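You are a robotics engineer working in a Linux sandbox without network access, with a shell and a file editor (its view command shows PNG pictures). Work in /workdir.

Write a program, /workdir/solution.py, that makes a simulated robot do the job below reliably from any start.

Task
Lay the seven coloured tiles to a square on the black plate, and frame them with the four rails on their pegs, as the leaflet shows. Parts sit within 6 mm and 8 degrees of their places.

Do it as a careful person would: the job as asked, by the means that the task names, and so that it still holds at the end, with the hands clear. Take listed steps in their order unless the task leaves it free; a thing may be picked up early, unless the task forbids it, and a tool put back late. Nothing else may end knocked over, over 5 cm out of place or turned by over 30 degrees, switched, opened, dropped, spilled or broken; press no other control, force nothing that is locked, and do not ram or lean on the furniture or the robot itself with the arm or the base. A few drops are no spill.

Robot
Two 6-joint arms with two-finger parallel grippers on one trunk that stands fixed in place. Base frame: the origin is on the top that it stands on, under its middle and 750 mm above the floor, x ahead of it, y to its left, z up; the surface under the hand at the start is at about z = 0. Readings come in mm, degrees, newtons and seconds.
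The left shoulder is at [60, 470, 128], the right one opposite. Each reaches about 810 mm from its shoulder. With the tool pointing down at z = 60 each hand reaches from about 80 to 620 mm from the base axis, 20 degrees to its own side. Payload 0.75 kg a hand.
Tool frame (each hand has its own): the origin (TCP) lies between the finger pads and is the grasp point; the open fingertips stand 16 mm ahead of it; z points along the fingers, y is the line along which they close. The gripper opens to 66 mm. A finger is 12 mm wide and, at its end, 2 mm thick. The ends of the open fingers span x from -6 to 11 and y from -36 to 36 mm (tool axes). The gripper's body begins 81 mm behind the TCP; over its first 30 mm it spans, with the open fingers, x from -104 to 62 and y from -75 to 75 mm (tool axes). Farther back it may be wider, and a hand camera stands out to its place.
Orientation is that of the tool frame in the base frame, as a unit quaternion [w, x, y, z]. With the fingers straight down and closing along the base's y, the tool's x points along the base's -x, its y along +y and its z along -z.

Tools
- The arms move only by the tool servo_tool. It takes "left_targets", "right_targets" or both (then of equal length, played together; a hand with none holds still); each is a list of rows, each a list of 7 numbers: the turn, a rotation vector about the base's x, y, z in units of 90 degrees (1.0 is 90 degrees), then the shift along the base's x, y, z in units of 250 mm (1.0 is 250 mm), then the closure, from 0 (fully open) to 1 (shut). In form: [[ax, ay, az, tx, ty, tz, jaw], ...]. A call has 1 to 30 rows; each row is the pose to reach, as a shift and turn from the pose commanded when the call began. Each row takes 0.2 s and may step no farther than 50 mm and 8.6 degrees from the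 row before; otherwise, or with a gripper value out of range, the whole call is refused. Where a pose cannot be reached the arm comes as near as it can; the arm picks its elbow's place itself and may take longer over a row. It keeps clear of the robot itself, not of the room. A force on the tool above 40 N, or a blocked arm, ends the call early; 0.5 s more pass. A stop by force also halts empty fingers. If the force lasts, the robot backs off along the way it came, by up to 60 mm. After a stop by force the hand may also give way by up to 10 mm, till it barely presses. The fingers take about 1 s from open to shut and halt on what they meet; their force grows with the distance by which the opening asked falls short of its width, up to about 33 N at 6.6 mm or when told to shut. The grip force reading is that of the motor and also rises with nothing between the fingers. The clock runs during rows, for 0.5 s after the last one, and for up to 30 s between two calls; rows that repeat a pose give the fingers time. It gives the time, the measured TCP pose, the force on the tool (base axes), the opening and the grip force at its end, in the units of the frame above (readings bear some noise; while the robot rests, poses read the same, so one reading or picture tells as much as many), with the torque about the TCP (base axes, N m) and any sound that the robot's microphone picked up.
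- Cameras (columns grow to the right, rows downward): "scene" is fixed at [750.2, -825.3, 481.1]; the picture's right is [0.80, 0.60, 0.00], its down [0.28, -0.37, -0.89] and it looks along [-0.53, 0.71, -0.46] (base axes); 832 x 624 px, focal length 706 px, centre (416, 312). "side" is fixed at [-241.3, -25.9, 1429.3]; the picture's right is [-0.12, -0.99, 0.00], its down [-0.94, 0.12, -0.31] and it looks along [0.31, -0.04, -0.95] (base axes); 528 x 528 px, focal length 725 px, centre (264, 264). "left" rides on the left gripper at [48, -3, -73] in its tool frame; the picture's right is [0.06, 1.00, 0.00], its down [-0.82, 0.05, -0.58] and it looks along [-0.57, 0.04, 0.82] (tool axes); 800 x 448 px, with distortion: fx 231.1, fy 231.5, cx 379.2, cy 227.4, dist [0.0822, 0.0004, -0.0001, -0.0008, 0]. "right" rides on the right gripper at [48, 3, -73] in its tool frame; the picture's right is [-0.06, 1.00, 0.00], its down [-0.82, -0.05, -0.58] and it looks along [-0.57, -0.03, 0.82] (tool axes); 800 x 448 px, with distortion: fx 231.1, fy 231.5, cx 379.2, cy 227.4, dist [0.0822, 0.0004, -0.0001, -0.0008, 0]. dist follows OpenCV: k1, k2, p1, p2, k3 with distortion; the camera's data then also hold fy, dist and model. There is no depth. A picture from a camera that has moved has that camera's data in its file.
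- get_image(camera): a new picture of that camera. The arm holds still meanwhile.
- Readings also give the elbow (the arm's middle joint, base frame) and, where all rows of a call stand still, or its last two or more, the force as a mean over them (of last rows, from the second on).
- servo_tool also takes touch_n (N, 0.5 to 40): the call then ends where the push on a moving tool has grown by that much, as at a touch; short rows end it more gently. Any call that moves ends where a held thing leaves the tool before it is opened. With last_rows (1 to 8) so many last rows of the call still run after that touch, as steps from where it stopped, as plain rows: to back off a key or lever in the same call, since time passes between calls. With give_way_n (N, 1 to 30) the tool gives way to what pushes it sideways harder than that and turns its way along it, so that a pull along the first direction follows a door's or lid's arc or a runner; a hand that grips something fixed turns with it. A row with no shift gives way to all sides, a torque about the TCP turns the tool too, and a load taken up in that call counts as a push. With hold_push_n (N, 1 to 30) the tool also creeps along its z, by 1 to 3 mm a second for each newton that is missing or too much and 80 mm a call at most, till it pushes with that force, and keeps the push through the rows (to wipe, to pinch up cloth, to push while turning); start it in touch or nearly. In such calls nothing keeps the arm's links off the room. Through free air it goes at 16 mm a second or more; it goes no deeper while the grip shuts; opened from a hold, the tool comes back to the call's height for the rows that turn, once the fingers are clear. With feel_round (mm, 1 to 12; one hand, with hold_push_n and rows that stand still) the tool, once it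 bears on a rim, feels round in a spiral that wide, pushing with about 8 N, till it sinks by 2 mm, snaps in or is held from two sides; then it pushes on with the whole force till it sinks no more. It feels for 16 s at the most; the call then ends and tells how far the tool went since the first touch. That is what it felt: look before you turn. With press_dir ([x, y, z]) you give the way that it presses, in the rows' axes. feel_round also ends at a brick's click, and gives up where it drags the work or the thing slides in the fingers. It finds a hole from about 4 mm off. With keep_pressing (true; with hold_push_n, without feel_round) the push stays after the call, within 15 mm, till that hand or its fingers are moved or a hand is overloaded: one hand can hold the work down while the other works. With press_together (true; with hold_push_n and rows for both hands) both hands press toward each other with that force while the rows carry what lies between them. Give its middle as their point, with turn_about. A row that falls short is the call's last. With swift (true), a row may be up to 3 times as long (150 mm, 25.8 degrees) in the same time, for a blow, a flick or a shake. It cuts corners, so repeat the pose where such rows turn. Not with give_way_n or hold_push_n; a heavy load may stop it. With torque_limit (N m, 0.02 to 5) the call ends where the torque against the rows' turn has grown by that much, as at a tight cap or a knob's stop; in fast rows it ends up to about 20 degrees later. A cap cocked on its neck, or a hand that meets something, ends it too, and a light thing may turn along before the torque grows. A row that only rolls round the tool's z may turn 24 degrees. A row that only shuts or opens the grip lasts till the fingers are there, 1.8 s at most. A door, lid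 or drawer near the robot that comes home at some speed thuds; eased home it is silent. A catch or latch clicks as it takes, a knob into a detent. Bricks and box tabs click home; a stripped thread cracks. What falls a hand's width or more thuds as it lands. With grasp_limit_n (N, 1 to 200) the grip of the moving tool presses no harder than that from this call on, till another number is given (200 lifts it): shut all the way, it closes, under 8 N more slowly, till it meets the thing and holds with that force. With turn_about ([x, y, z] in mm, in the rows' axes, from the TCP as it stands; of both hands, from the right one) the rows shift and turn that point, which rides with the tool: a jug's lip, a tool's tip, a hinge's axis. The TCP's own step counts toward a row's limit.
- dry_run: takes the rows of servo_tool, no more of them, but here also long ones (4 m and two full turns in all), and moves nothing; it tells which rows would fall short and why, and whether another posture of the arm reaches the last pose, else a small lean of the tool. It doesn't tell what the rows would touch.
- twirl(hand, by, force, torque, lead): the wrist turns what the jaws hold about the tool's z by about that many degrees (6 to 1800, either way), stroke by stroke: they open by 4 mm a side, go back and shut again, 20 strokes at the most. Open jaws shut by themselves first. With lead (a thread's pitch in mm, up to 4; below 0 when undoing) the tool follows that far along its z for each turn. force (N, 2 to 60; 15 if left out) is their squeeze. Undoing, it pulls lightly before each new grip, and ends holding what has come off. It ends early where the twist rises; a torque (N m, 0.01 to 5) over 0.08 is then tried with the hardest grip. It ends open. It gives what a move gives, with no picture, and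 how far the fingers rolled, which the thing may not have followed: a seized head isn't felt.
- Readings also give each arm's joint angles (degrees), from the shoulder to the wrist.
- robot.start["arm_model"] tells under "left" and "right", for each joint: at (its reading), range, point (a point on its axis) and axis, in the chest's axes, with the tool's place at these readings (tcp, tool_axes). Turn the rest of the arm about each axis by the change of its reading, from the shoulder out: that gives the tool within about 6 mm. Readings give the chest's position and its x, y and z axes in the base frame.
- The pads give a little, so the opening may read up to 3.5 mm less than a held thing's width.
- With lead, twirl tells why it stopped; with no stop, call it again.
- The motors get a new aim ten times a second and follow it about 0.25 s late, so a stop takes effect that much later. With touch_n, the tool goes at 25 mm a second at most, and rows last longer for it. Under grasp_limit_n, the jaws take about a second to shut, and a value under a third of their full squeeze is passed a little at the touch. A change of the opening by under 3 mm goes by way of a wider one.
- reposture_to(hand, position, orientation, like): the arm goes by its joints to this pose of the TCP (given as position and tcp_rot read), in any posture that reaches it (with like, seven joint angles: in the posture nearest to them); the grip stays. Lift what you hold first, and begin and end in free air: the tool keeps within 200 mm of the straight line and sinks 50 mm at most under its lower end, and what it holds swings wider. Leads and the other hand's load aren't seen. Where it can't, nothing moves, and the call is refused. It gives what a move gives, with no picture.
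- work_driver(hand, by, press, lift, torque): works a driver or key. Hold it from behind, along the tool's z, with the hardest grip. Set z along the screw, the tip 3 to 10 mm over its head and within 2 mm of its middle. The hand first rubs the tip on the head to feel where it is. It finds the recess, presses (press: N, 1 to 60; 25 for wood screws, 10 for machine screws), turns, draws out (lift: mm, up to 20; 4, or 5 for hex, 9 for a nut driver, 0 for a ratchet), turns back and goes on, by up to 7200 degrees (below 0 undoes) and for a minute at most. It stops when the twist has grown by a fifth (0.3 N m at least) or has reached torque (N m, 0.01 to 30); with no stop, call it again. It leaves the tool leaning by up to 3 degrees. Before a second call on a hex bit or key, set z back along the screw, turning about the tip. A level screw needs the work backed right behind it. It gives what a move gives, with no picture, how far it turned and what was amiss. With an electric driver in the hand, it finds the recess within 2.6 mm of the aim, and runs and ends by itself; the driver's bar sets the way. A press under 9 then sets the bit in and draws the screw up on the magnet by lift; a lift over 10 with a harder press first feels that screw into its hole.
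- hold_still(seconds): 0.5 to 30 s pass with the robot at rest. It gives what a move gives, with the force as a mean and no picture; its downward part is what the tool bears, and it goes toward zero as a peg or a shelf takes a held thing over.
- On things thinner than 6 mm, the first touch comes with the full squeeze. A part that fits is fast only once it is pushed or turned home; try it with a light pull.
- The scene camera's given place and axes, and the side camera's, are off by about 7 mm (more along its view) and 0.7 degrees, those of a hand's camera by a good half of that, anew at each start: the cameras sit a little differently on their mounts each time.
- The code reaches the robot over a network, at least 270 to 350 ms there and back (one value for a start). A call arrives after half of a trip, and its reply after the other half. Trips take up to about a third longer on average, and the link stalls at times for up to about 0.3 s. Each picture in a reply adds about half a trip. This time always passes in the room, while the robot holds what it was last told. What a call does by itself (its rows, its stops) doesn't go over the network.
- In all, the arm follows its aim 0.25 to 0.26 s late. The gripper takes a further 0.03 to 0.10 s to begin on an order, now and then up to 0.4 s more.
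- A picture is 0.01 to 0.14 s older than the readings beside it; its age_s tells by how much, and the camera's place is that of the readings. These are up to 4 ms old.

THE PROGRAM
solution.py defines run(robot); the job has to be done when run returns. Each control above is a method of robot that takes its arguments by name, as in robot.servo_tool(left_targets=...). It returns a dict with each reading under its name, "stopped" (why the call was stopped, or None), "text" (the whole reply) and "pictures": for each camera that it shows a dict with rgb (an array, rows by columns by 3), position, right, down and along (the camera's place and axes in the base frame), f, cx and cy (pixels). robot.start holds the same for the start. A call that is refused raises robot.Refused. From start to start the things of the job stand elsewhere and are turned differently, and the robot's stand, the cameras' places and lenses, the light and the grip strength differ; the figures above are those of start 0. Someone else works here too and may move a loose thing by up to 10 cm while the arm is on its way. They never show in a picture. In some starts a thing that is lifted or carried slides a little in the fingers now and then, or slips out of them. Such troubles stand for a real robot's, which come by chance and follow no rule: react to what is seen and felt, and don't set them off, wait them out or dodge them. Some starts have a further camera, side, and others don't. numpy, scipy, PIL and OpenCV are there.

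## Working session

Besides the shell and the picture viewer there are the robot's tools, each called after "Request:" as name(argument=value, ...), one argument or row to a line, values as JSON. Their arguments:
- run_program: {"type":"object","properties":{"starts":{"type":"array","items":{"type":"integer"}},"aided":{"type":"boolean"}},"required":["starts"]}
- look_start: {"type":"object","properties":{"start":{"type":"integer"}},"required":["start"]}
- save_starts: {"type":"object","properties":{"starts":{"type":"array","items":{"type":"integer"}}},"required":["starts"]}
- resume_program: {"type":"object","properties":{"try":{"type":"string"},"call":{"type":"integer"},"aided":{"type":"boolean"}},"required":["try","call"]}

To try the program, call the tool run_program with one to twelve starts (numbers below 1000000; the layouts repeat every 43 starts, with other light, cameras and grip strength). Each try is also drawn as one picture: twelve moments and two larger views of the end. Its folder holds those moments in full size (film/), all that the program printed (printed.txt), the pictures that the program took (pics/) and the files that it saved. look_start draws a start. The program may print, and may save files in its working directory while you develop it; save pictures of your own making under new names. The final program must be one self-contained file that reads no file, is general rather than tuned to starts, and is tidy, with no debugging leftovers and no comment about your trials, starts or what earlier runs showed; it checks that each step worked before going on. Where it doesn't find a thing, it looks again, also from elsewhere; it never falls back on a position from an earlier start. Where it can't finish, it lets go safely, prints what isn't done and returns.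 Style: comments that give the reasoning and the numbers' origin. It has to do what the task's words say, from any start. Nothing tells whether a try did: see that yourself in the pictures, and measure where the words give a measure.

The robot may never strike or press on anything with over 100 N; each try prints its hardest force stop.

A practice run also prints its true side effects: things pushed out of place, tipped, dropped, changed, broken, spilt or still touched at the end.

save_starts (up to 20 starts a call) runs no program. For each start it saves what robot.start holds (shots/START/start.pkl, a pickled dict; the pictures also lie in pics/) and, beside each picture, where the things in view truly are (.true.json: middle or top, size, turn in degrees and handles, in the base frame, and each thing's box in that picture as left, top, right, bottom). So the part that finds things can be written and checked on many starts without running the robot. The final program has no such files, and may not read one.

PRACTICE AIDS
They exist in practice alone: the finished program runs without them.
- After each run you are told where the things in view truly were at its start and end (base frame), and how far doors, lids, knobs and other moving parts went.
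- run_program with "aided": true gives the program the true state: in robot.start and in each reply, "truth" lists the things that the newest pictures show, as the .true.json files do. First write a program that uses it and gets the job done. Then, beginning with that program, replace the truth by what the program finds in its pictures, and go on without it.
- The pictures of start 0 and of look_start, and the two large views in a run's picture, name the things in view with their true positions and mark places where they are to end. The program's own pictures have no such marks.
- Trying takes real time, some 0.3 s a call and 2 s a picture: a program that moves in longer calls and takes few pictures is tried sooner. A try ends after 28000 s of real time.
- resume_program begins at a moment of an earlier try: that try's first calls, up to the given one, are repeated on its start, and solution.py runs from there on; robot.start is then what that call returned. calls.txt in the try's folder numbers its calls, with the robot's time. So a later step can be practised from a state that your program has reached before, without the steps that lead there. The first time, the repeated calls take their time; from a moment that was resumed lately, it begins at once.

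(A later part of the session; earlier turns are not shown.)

```bash
cd /workdir && ls && wc -l src/*.py && cat build.sh && ls runs 2>/dev/null | tail -5
```

```text
__pycache__
build.sh
dev
pics
resume.sh
runs
sheet.py
shots
solution.py
src
start0
tab.py
v
   205 src/p1_geometry.py
   179 src/p2_camera.py
   181 src/p3_arm.py
   174 src/p4_plate.py
   165 src/p5_parts.py
   281 src/p6_scene.py
   172 src/p7_reach.py
   284 src/p8_hands.py
   180 src/p9_eyes.py
   199 src/pa_fetch.py
   296 src/pb_job.py
  2316 total
#!/bin/bash
# usage: build.sh [experiment file]  -> dev build; build.sh final -> clean build
cd /workdir
if [ "$1" = final ]; then cat src/p*.py | grep -v -E '^ *(note|keep)\(' > solution.py; else cat src/p*.py $1 dev/rec.py > solution.py; fi
cat src/p*.py > dev/lib.py; printf '\ndef note(*a): print(*[np.round(x,2) if isinstance(x,(float,np.ndarray)) else x for x in a])\n' >> dev/lib.py
python3 -m py_compile solution.py
030_start153
030_start163
031_start152
032_start152
033_start136
```

```bash
cd /workdir && cat src/pa_fetch.py
```

```text
# ------------------------------------------------------------ fetching parts

class Fetcher(Eyes):
    """Getting a part into a hand that can lay it, by way of a free place if need be."""

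    def ways_to_take(self, part, but=()):
        """(cost, arm, grasp) for taking the part where it lies, if the things in but were gone."""
        ways = []
        for grasp in part.grasps:
            costs = cheapest((self.planner.cost(arm, part.T @ grasp.approach), arm) for arm in self.arms)
            if costs:
                fingers = apply(part.T @ grasp.approach, at_height(box(-12, 10, -1, 1) * (1, grasp.opening / 2 + 10), 0))
                tight = 24 * ramp(self.room_for(part, grasp, but), 2.5, -3.5) ** 2 + 20 * self.scene.strange(fingers)
                ways += [(cost + grasp.cost + tight, arm, grasp) for cost, arm in costs]
        return cheapest(ways)

    def direct_ways(self, part, ways, goal):
        """(cost, arm, grasp, end) for those ways that also reach the goal; goal and end are in the plate frame."""
        return cheapest((cost + self.laying_cost(arm, grasp, self.scene.plate.T @ end), arm, grasp, end)
                        for cost, arm, grasp in ways if grasp.clumsiness < np.inf for end in part.alike(goal))

    def laying_cost(self, arm, grasp, T):
        return grasp.clumsiness + self.planner.cost(arm, T @ grasp.hand)

    def takers(self, part, goal):
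        """(cost, arm, grasp) of the ways that suit each arm best for laying the part, wherever it comes from."""
        return [way for arm in self.arms
                for way in cheapest((grasp.cost + self.laying_cost(arm, grasp, self.scene.plate.T @ end), arm, grasp)
                                    for grasp in part.grasps if grasp.cost + grasp.clumsiness < 6
                                    for end in part.alike(goal))[:4]]

    def effort(self, part, but=()):
        return min((way[0] for way in self.ways_to_take(part, but)), default=np.inf)

    def in_the_way(self, part):
        """A loose part that has to go first: it lies on this one, on the plate, or where the fingers must go."""
        scene = self.scene
        loose = [other for other in scene.loose() if other is not part]
        for other in loose:
            if other in scene.lying_on(part):
                return self.in_the_way(other) or other
        effort = self.effort(part)
        for other in loose:
            if not scene.lying_on(other):
                if other.middle[2] > PLATE_TOP and gap_between(other.footprint, scene.plate.footprint) < -12:
                    return other
                if effort > 4 and gap_between(other.footprint, part.footprint) < 20 \
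                        and self.effort(other) + 2 < effort > self.effort(part, [other]) + 4:
                    return other
        return None

    def find_all(self):
        """Find the missing parts: near where they were, also on edge or under another part, else anywhere."""
        scene = self.scene
        for part in scene.missing():
            for point, height in ((part.last, 130), (None, 85)):
                point = part.hint if point is None else point
                if part.T is None and point is not None:
                    self.look_round(point, height)
        for part in scene.missing():
            if part.T is None and part.last is not None:
                shots = self.look_round(part.last, 110, 4)
                on_edge = scene.spot_on_edge(part, shots) if part.T is None and not part.is_rail else None
                covering = [other for other in scene.loose() if outside(part.last, other.footprint) < 12]
                if on_edge is not None:
                    self.knock_over(on_edge)
                    self.look_round(on_edge[:3, 3], 110)
                elif part.T is None and covering:
                    self.relocate(max(covering, key=lambda other: other.middle[2]), 9)
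                    self.look_round(part.last, 110)
        if scene.missing():
            self.search_all_over()
        if scene.missing():
            raise Trouble(f"{scene.missing()[0]} is nowhere to be seen")

    def clear_laid(self):
        """Take away what has fallen onto the laid parts."""
        scene = self.scene
        for part in sorted(scene.loose(), key=lambda part: -part.middle[2]):
            if any(other.laid and gap_between(part.footprint, other.footprint) < -2.5 for other in scene.parts):
                self.relocate(part, 9)

    def fetch(self, part, goal):
        """Take the part so that it can be laid at the goal. Returns the arm, and which like pose suits it."""
        if tilt_of(part.T) > 2 * DEG or self.effort(part) > 4 or self.scene.lying_on(part):
            self.examine(part.middle, 85)
        for detours in range(7):
            limit = 7 + 2 * detours         # a grasp that costs more is only the last choice
            other = self.in_the_way(part)
            if other:
                self.relocate(other, limit)
                continue
            if part.flipped:
                self.turn_over(part)
                continue
            ways = [way for way in self.ways_to_take(part) if way[0] < limit]
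            detour = min([way[0] for way in self.takers(part, goal)] + [20]) + 4 + 3 * detours
            for cost, arm, grasp, end in self.direct_ways(part, ways, goal)[:12]:
                if cost < ways[0][0] + detour and self.allowed(arm, part.T @ grasp.approach) \
                        and self.allowed(arm, self.scene.plate.T @ end @ grasp.hand):
                    note("fetch", part.name, arm.name, float(cost), float(grasp.cost))
                    self.pick(arm, part, grasp)
                    return arm, end
            self.relocate(part, limit)
        raise Trouble(f"no hand can bring {part} to its place")

    def relocate(self, part, limit):
        """Move the part to a free place, from which one of the hands can bring it home."""
        cost, arm, grasp = next((way for way in self.ways_to_take(part)[:40]
                                 if self.allowed(way[1], part.T @ way[2].approach)), (np.inf, None, None))
        if cost > limit and self.draw_out(part, cost + 2):
            return
        if arm is None:
            raise Trouble(f"no hand can take {part}")
        T = self.free_place(arm, part, grasp.hand)
        note("relocate", part.name, arm.name, float(cost), float(grasp.cost), "to", T[:3, 3], yaw_of(T) / DEG)
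        self.pick(arm, part, grasp)
        self.set_down(arm, T)

    def draw_out(self, part, limit):
        """Rake a part that the fingers cannot get round toward where they can, if that costs less than the limit."""
        scene, cost = self.scene, self.planner.cost
        plain = [grasp for grasp in part.grasps if grasp.cost < 0.1]
        others, centre = scene.low_things(part), part.middle * (1, 1, 0)
        ways = []
        for heading, length in product(np.arange(0, 360, 15) * DEG, (40, 70, 100)):
            shift = rot_z(heading) @ (length, 0, 0)
            if not scene.can_slide(part, shift):
                continue
            then = min(20, *(cost(arm, moved(part.T, shift) @ grasp.hand) for arm in self.arms for grasp in plain))
            for flip, pitch in product((0, np.pi), (0, 12, -12, 25, -25, 38, -38)):
                height = apply(part.T, part.corners)[:, 2].min() + 0.8 + TIP_HALF * abs(np.sin(pitch * DEG))
                forks = (hand_pose(rot_z(heading) @ (-back, 0, max(height, 0.8)), heading + flip, pitch * DEG)
                         for back in range(12, 200, 2))
                fork = next(T for T in forks if finger_room(moved(T, centre), (FORK, FORK), [part]) > FORK_PLAY)
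                start = moved(fork, centre)
                if min(finger_room(moved(start, k * shift), (FORK, FORK), others) for k in (0, 0.3, 0.6, 1)) > 2:
                    ways += [(max(cost(arm, start), cost(arm, moved(start, shift))) + abs(pitch) / 25 + length / 70 + then,
                              arm, fork, shift) for arm in self.arms]
        for effort, arm, fork, shift in cheapest(ways)[:20]:
            if effort < limit and self.allowed(arm, moved(fork, centre)):
                note("rake", part.name, arm.name, float(effort), tilt_of(fork) / DEG, fork[:3, 3], shift)
                self.rake(arm, part, fork, shift)
                self.find_all()
                return True
        return False

    def turn_over(self, part):
        """Take a tile that lies on its face at a slant of 25 degrees, swing it up by 100, and let it topple."""
        scene = self.scene
        arm, grasp = next(((arm, grasp) for cost, arm, grasp in self.ways_to_take(part) if cost < 8 and grasp.hand[2, 0] > 0.4
                           and self.allowed(arm, part.T @ grasp.approach)), (None, None))
        if arm is None:
            return self.relocate(part, 9)
        room = scene.room(scene.low_things(part)).clip(0, 100)      # it may bounce by 50 mm
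        places = cheapest((abs(norm(T[:2, 3] - arm.shoulder[:2]) - 400) / 5 - room[scene.grid.index(T[:3, 3])], T)
                          for yaw in np.arange(0, 360, 30) * DEG for T in scene.free_places(part, yaw)[::3])
        for _, T in places:
            # The tile is 96 mm long and falls toward the hand, whose body stays 30 mm above what is known to be low.
            above, drop = (T @ hand_pose((0, 40, z), np.pi / 2, pitch * DEG) for z, pitch in ((130, 0), (65, 75)))
            way, body = arm.line(above, drop, 15), apply(drop, HAND_HULL)
            if self.planner.cost(arm, above) < 2 and scene.strange(body[body[:, 2] < 100]) < 0.03 \
                    and all(map(arm.reaches, way)) and min(self.planner.clearance(arm, X) for X in way) > 30 and arm.would_reach([above], way[1::2]):
                note("turn over", arm.name, drop[:3, 3], yaw_of(above @ DOWN) / DEG, arm.joints_for(drop) / DEG)
                self.pick(arm, part, grasp)
                self.travel(arm, above)
                arm.go(drop, step=15)
                arm.set_gap(OPEN)
                self.held = self.grasp = None
                part.lose(T[:3, 3])
                arm.go(above, step=15)
                return self.find_all()
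        raise Trouble(f"there is no room to turn {part} over")

    def free_place(self, arm, part, hand):
        """Where this arm best leaves the part; hand is the hand's pose in the part's frame."""
        cost, home = self.planner.cost, self.scene.plate.T @ part.home
        takers = self.takers(part, part.home)

        def stretch(arm, T):
            return 4 * ramp(abs(norm(T[:2, 3] - arm.shoulder[:2]) - 380), 90, 220)

        def remoteness(T):
            return 4 * ramp(norm(T[:2, 3]), 170, 100) + norm(T[:2, 3] - home[:2, 3]) / 200

        places = [T for yaw in np.arange(0, 360, 30) * DEG for T in self.scene.free_places(part, yaw)]
        places.sort(key=lambda T: remoteness(T) + stretch(arm, T)
                    + min((last + stretch(taker, T) for last, taker, _ in takers), default=0))
        # A rail that was taken on its side is leaned past its tipping point (34 degrees), and then falls flat.
        rolls = (50 * DEG, -50 * DEG) if tilt_of(hand) > 60 * DEG else (0,)
        rated = cheapest((remoteness(T) + min([20] + [last + cost(taker, T @ grasp.hand) for last, taker, grasp in takers])
                          + cost(arm, rest @ hand), rest) for T in places[:400]
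                         for rest in (part.resting(T, T[2, 3], roll) for roll in rolls))
        for _, T in rated[:20]:
            if self.allowed(arm, T @ hand):
                return T
        raise Trouble(f"there is no free place for {part}")
```

```bash
cd /workdir && cat src/pb_job.py
```

```text
# ------------------------------------------------------------------- the job

SNUG = (1.0, -1.0)      # pushed into the first two rails' corner, the square lies that far (away, left) off centre
# Until the last tile is in, each waits this far from its place, so that the next one
# finds a gap of 2 mm or more on every side. The pegs leave 5.4 mm for that.
WAITING = {"pink": (1.0, 3.2), "blue": SNUG, "yellow": (-0.4, 2.6), "orange": (-1.8, -0.2),
           "red": (-4.0, 0.2), "purple": (-3.6, 3.6), "green": (-1.2, 1.2)}
LETTING_GO = 1.5        # each finger's way on release; for less, the jaws would first open wider
FAULTS = (Trouble, np.linalg.LinAlgError)


class Job(Fetcher):

    def hand_for(self, T):
        """The hand's pose that has the held part at T of the plate frame, as it now sits in the fingers."""
        hand = self.scene.plate.T @ T @ inv(self.grip)
        if self.planner.cost(self.active, hand, 3) == np.inf:
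            raise Trouble(f"{self.held} has slid too far in the fingers")
        return hand

    def open_side(self, rail):
        """The way in which the rail gets away from the rails that it would touch in its place."""
        away = np.zeros(3)
        for other in self.scene.rails:
            along, across, _ = apply(inv(rail.home), other.home[:3, 3])
            if other.laid and across < 100:
                away += (1, 0, 0) if along < 0 else (0, -1, 0)
        return (self.scene.plate.T @ rail.home)[:3, :3] @ away

    def lay_rail(self, rail):
        arm, end = self.fetch(rail, rail.home)
        entry = PEG_TOP - PLATE_TOP + 0.5
        # A rail clears its neighbours by half a millimetre and meets them before it meets the pegs.
        # So it comes in at a slant; once it is beside them, they only guide it.
        slant = 0.45 * self.open_side(rail)
        self.hover(arm, self.hand_for(end))
        # The pegs' bevels catch an error of a millimetre. Feeling round would drag the loose plate
        # along, so a miss is tried anew: as measured at first, then a little to each side.
        for shift in np.vstack([np.zeros((3, 2)), ring(0.9, 4), ring(1.5, 5)]):
            arm.land(self.hand_for(raised(end, entry + 13)), 1.0, slant)
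            self.look(arm)
            seat = self.hand_for(moved(end, (*shift, 0)))
            self.rehearse(arm, raised(seat, entry), 8, slant)
            miss = arm.land(raised(seat, entry), 0.0, slant)
            note("  entry", shift, miss, arm.force)
            if norm(miss[:2]) > 1.4 or miss[2] > 2.8:
                continue
            # Only a rail that has begun to sink is pressed further: on a peg's head it would swing in the fingers.
            for height, reached in ((3.0, 6.0), (-2.0, 2.0)):
                arm.go(raised(seat, height), step=2.0, trust=0.0)
                note("  seat", height, arm.hand[:3, 3] - seat[:3, 3], arm.force)
                if arm.hand[2, 3] - seat[2, 3] > reached:
                    break
            else:
                self.look(arm)
                note("  seated", self.offset(rail), tilt_of(inv(self.scene.plate.T) @ rail.T) / DEG)
                if self.in_place(rail):
                    self.release(arm, 4)
                    rail.T, rail.laid = self.scene.plate.T @ end, True
                    return
        raise Trouble("a rail does not go onto its pegs")

    def mounted(self, home):
        return any(rail.laid and np.allclose(rail.home, home) for rail in self.scene.rails)

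    def mount_rail(self, home):
        """Lay the handiest loose rail at this place."""
        loose = [rail for rail in self.scene.rails if not rail.laid]
        for rail in loose:
            rail.home = home

        def effort(rail):
            direct = self.direct_ways(rail, self.ways_to_take(rail), home)
            return min([self.effort(rail) + 8] + [way[0] for way in direct]) + 20 * len(self.scene.lying_on(rail))

        self.lay_rail(min(loose, key=effort))
        self.inspect()
        keep(self)

    def staging(self, part, goal):
        """The pose nearest to the goal at which there is room to let go of the held tile; both in the plate frame."""
        scene, width = self.scene, self.grasp.width
        others = scene.low_things(part, scene.plate, scene.board)
        goal = scene.plate.T @ goal
        shifts = Grid(-14, 14.1, -14, 14.1, 0.25).points
        outline = hull(apply(goal, part.corners))
        room = np.min([gap_between(outline, body.footprint, shifts) for body in others], axis=0)
        tips = apply(inv(self.grip), at_height(box(-TIP_HALF, TIP_HALF, -width / 2, width / 2), 0))[:, 2].min()
        ways = []
        # Lower is gentler. Where it is tight, the fingertips stay above the tiles, or above the pegs as well.
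        for least in (1.5, TILE_HEIGHT + 1.7, PEG_TOP - PLATE_TOP + 1.5):
            height = max(1.2, least - tips)
            fingers = finger_room(raised(goal, height) @ inv(self.grip), (width, width + 2 * LETTING_GO), others, shifts)
            cost = 0.05 * norm(shifts, axis=-1) + 0.05 * height + 60 * ramp(np.minimum(room, fingers), 2.5, -7.5) ** 2
            i = np.unravel_index(cost.argmin(), cost.shape)
            ways.append((cost[i], moved(goal, (*shifts[i], height))))
            note("  staging", float(height), shifts[i], "room", float(room[i]), float(fingers[i]), float(cost[i]))
        return inv(scene.plate.T) @ cheapest(ways)[0][1]

    def lay_tile(self, part):
        scene = self.scene
        # Pink is pushed at a slant, so it starts as far to the left as it has to stay off the rail.
        shift = (-8.0, 11.5) if part.name == "pink" else WAITING[part.name]
        arm, end = self.fetch(part, moved(part.home, (*shift, 0)))
        others, width = scene.low_things(part, scene.plate, scene.board), self.grasp.width
        self.hover(arm, self.hand_for(end))
        for attempt in range(6):
            arm.land(raised(self.hand_for(self.staging(part, end)), 16), 1.0)
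            self.look(arm)
            T = self.hand_for(self.staging(part, end))
            self.rehearse(arm, T, 12)
            miss = arm.land(T, 0.0)
            self.feel(arm)
            part.T = arm.hand @ self.grip
            room = min(gap_between(part.footprint, body.footprint) for body in others)
            fingers = finger_room(arm.hand, (width, width + 2 * LETTING_GO), others)
            note("  land", miss, "room", float(room), float(fingers), self.offset(part), "force", arm.force)
            if norm(miss[:2]) < 2.5 and miss[2] < 2 and min(room, fingers) > 0.9 - 0.2 * attempt:
                self.release(arm, LETTING_GO)
                part.T, part.laid = part.resting(part.T, PLATE_TOP, 0), True
                return self.inspect()
        raise Trouble(f"{part} does not come down clear of its neighbours")

    def pushes(self, goals, tolerance):
        """(part, goal, side) for each push that would bring a tile nearer to its goal, the longest first."""
        found = []
        for part, shift in goals.items():
            goal = min(part.alike(moved(part.home, (*shift, 0))), key=lambda G: abs(yaw_of(inv(G) @ self.place_of(part))))
            for i, n in enumerate(part.normals[:-2]):
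                ends = at_height(part.outline[[i, (i + 1) % len(part.outline)]], 0)
                out = apply(inv(goal) @ self.place_of(part), 0.85 * ends + 0.15 * ends[::-1]) @ n - part.offsets[i]
                if out.max() > tolerance and out.mean() > 0:
                    found.append((-out.max(), part, goal if shift == SNUG else self.way_point(part, goal, n), i))
        return [way[1:] for way in cheapest(found)]

    def way_point(self, part, goal, n):
        """Where to push the side with the normal n, so that one more push on another side reaches the goal.

        Pushes at an obtuse angle partly undo each other: the first goes that much farther, if there is room.
        """
        error = (inv(goal) @ self.place_of(part))[:2, 3]
        others = self.scene.low_things(part, self.scene.plate, self.scene.board)
        for m in part.normals[:-2]:
            if -0.9 < m @ n < -0.1:
                first, second = np.linalg.solve(np.c_[n, m][:2], error)
                T = goal @ flat(*second * m[:2])
                there = hull(apply(self.scene.plate.T @ T, part.corners))
                if 0 < first < 24 and second > 0 and min(gap_between(there, body.footprint) for body in others) > 1:
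                    return T
        return goal

    def nudge(self, part, goal, i, beyond):
        """Push side i of the tile to where it belongs, and that much beyond. False if no finger fits in."""
        scene = self.scene
        error = inv(goal) @ self.place_of(part)
        n, height = part.normals[i], 2.6
        along = np.cross((0, 0, 1), n)
        ends = at_height(part.outline[[i, (i + 1) % len(part.outline)]], 0) @ along
        direction = -goal[:3, :3] @ n
        # A push through the middle squares the tile up. If it is too short for that, the end that stands out
        # is pushed: the farther off the middle, the more the tile turns (its radius of gyration is about 18 mm).
        askew = yaw_of(error)
        best = -np.sign(askew) * min(18 ** 2 * abs(askew) / max(error[:3, 3] @ n + beyond, 0.3), 30)
        others = scene.low_things(part, scene.plate, scene.board)
        ways = []
        for slide, flip in product(np.arange(-36, 37, 1.5), (0, np.pi)):
            if ends[0] + 7 < slide < ends[1] - 7:
                point = n * part.offsets[i] + slide * along
                out = apply(error, point) @ n - part.offsets[i]
                back = out + 3.0 + finger_thickness(TILE_HEIGHT - height)
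                lift = 0 if self.lies_flat(part) else max(apply(error, point)[2], 0)      # where it rides on a neighbour
                tip = goal @ hand_pose(point + back * n + (0, 0, height + lift), np.arctan2(along[1], along[0]) + flip)
                gap, front, T = 2 * (out + 3.0 + beyond), int(np.sign(tip[:3, 1] @ direction)), scene.plate.T @ tip
                # The pushing finger may meet other tiles at the very end of its way, and move them too.
                room = min(finger_room(T, (0, gap + 2), others, sides=(-front,)),
                           finger_room(T, (0, gap - 2 * beyond - 3), others, sides=(front,)))
                ways += [(self.planner.cost(arm, T) + abs(slide - best) / 4 + ramp(room, 3, 1) + (arm is not self.active)
                          + abs(yaw_of(inv(T) @ arm.hand)) / 4, arm, tip, lift, slide) for arm in self.arms if room > 1.2]
        if not cheapest(ways):
            return False

        def stroke(hand):
            T = inv(goal) @ hand
            return 2 * (T[:3, 3] @ n - part.offsets[i] - finger_thickness(TILE_HEIGHT + lift - T[2, 3]) + beyond)

        _, arm, tip, lift, slide = cheapest(ways)[0]
        note("nudge", part.name, i, arm.name, float(cheapest(ways)[0][0]), float(beyond), "at", float(slide), "from", self.offset(part))
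        self.push(arm, tip, stroke)
        part.T = moved(part.T, scene.plate.T[:3, :3] @ direction * max(error[:3, 3] @ n, 0))
        return True

    def tidy(self, goals, tolerance, rounds):
        """Slide laid tiles to their goals. Where they end against the rails, they are pushed firmly."""
        done = []
        for _ in range(rounds):
            for part, goal, i in self.pushes(goals, tolerance):
                firm, again = goals[part] == SNUG, done.count((part, i))
                if again < 2 and self.nudge(part, goal, i, 1.2 * firm + 0.6 * again):
                    done.append((part, i))
                    self.inspect()
                    break
            else:
                break
        for part in goals:
            if not self.lies_flat(part):
                part.laid = False
                raise Trouble(f"{part} does not lie flat")

    def overhang(self, home):
        """How far the tiles reach into a rail's place."""
        corners = np.vstack([apply(inv(home) @ self.place_of(part), part.corners) for part in self.scene.tiles.values()])
        return RAIL_HALF[1] - corners[:, 1].min()

    def build(self):
        """The leaflet's steps in order; what is done already is passed over."""
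        scene, goals = self.scene, {}
        self.find_all()
        self.clear_laid()
        if any(part.laid for part in scene.parts):
            self.inspect()
        for home in RAIL_HOMES[:2]:
            if not self.mounted(home):
                self.mount_rail(home)
        for name, part in scene.tiles.items():
            if not part.laid:
                self.tidy(goals, 1.3, 6)
                keep(self)
                self.lay_tile(part)
                keep(self)
            goals[part] = WAITING[name]
            if name == "blue":
                goals[scene.tiles["pink"]] = SNUG
        for home in RAIL_HOMES[2:]:
            if not self.mounted(home):
                wide = any(self.overhang(place) > -0.4 for place in RAIL_HOMES if not self.mounted(place))
                self.tidy(dict.fromkeys(goals, SNUG), 0.8 if wide else 4, 12)
                note("overhang", [round(float(self.overhang(h)), 2) for h in RAIL_HOMES])
                keep(self)
                if self.overhang(home) > 0.6:       # the play of the rail's holes
                    raise Trouble("the tiles do not close up enough for the last rails")
                self.mount_rail(home)

    def not_done(self):
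        """The parts that are not within the task's 6 mm and 8 degrees."""
        return [part for part in self.scene.parts
                if not (part.laid and norm(self.offset(part)[:3]) < 6 and abs(self.offset(part)[3]) < 8)]

    def recover(self):
        """Get the hand up and empty after a step that went wrong; its grasp is less liked from now on."""
        arm = self.active
        if self.grasp:
            self.grasp.cost += 1.5
        if arm:
            arm.rise(max(TRAVEL_HEIGHT - arm.hand[2, 3], 12))
            if self.held:
                self.look(arm)
                self.set_down(arm, self.free_place(arm, self.held, inv(self.grip)))
            arm.set_gap(OPEN)
        self.grasp = None

    def let_go(self):
        """The last resort: lower what is held until it touches, and leave it there."""
        arm = self.active
        if self.held:
            arm.go(raised(arm.hand, -arm.hand[2, 3]), step=10, touch_n=10)
            self.release(arm, 5)

    def work(self, refused):
        """Go on after each trouble from where things then stand, until one and the same keeps coming back."""
        troubles = []
        while len(troubles) < 30 and max(map(troubles.count, troubles), default=0) < 6:
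            try:
                if troubles:
                    self.recover()
                if self.scene.anchor is None:
                    self.get_to_know()
                self.build()
                break
            except (*FAULTS, refused) as trouble:
                print(f"Looking again, since {trouble}.")
                note("TROUBLE", trouble)
                troubles.append(str(trouble))
        for step in (self.recover, self.let_go, self.park):
            try:
                step()
            except (*FAULTS, refused) as trouble:
                print(f"While getting clear: {trouble}.")


def run(robot):
    job = Job(robot)
    job.work(robot.Refused)
    missing = job.not_done()
    print("Not in place: " + ", ".join(map(str, missing)) + "." if missing else "The square is laid and framed.")
```

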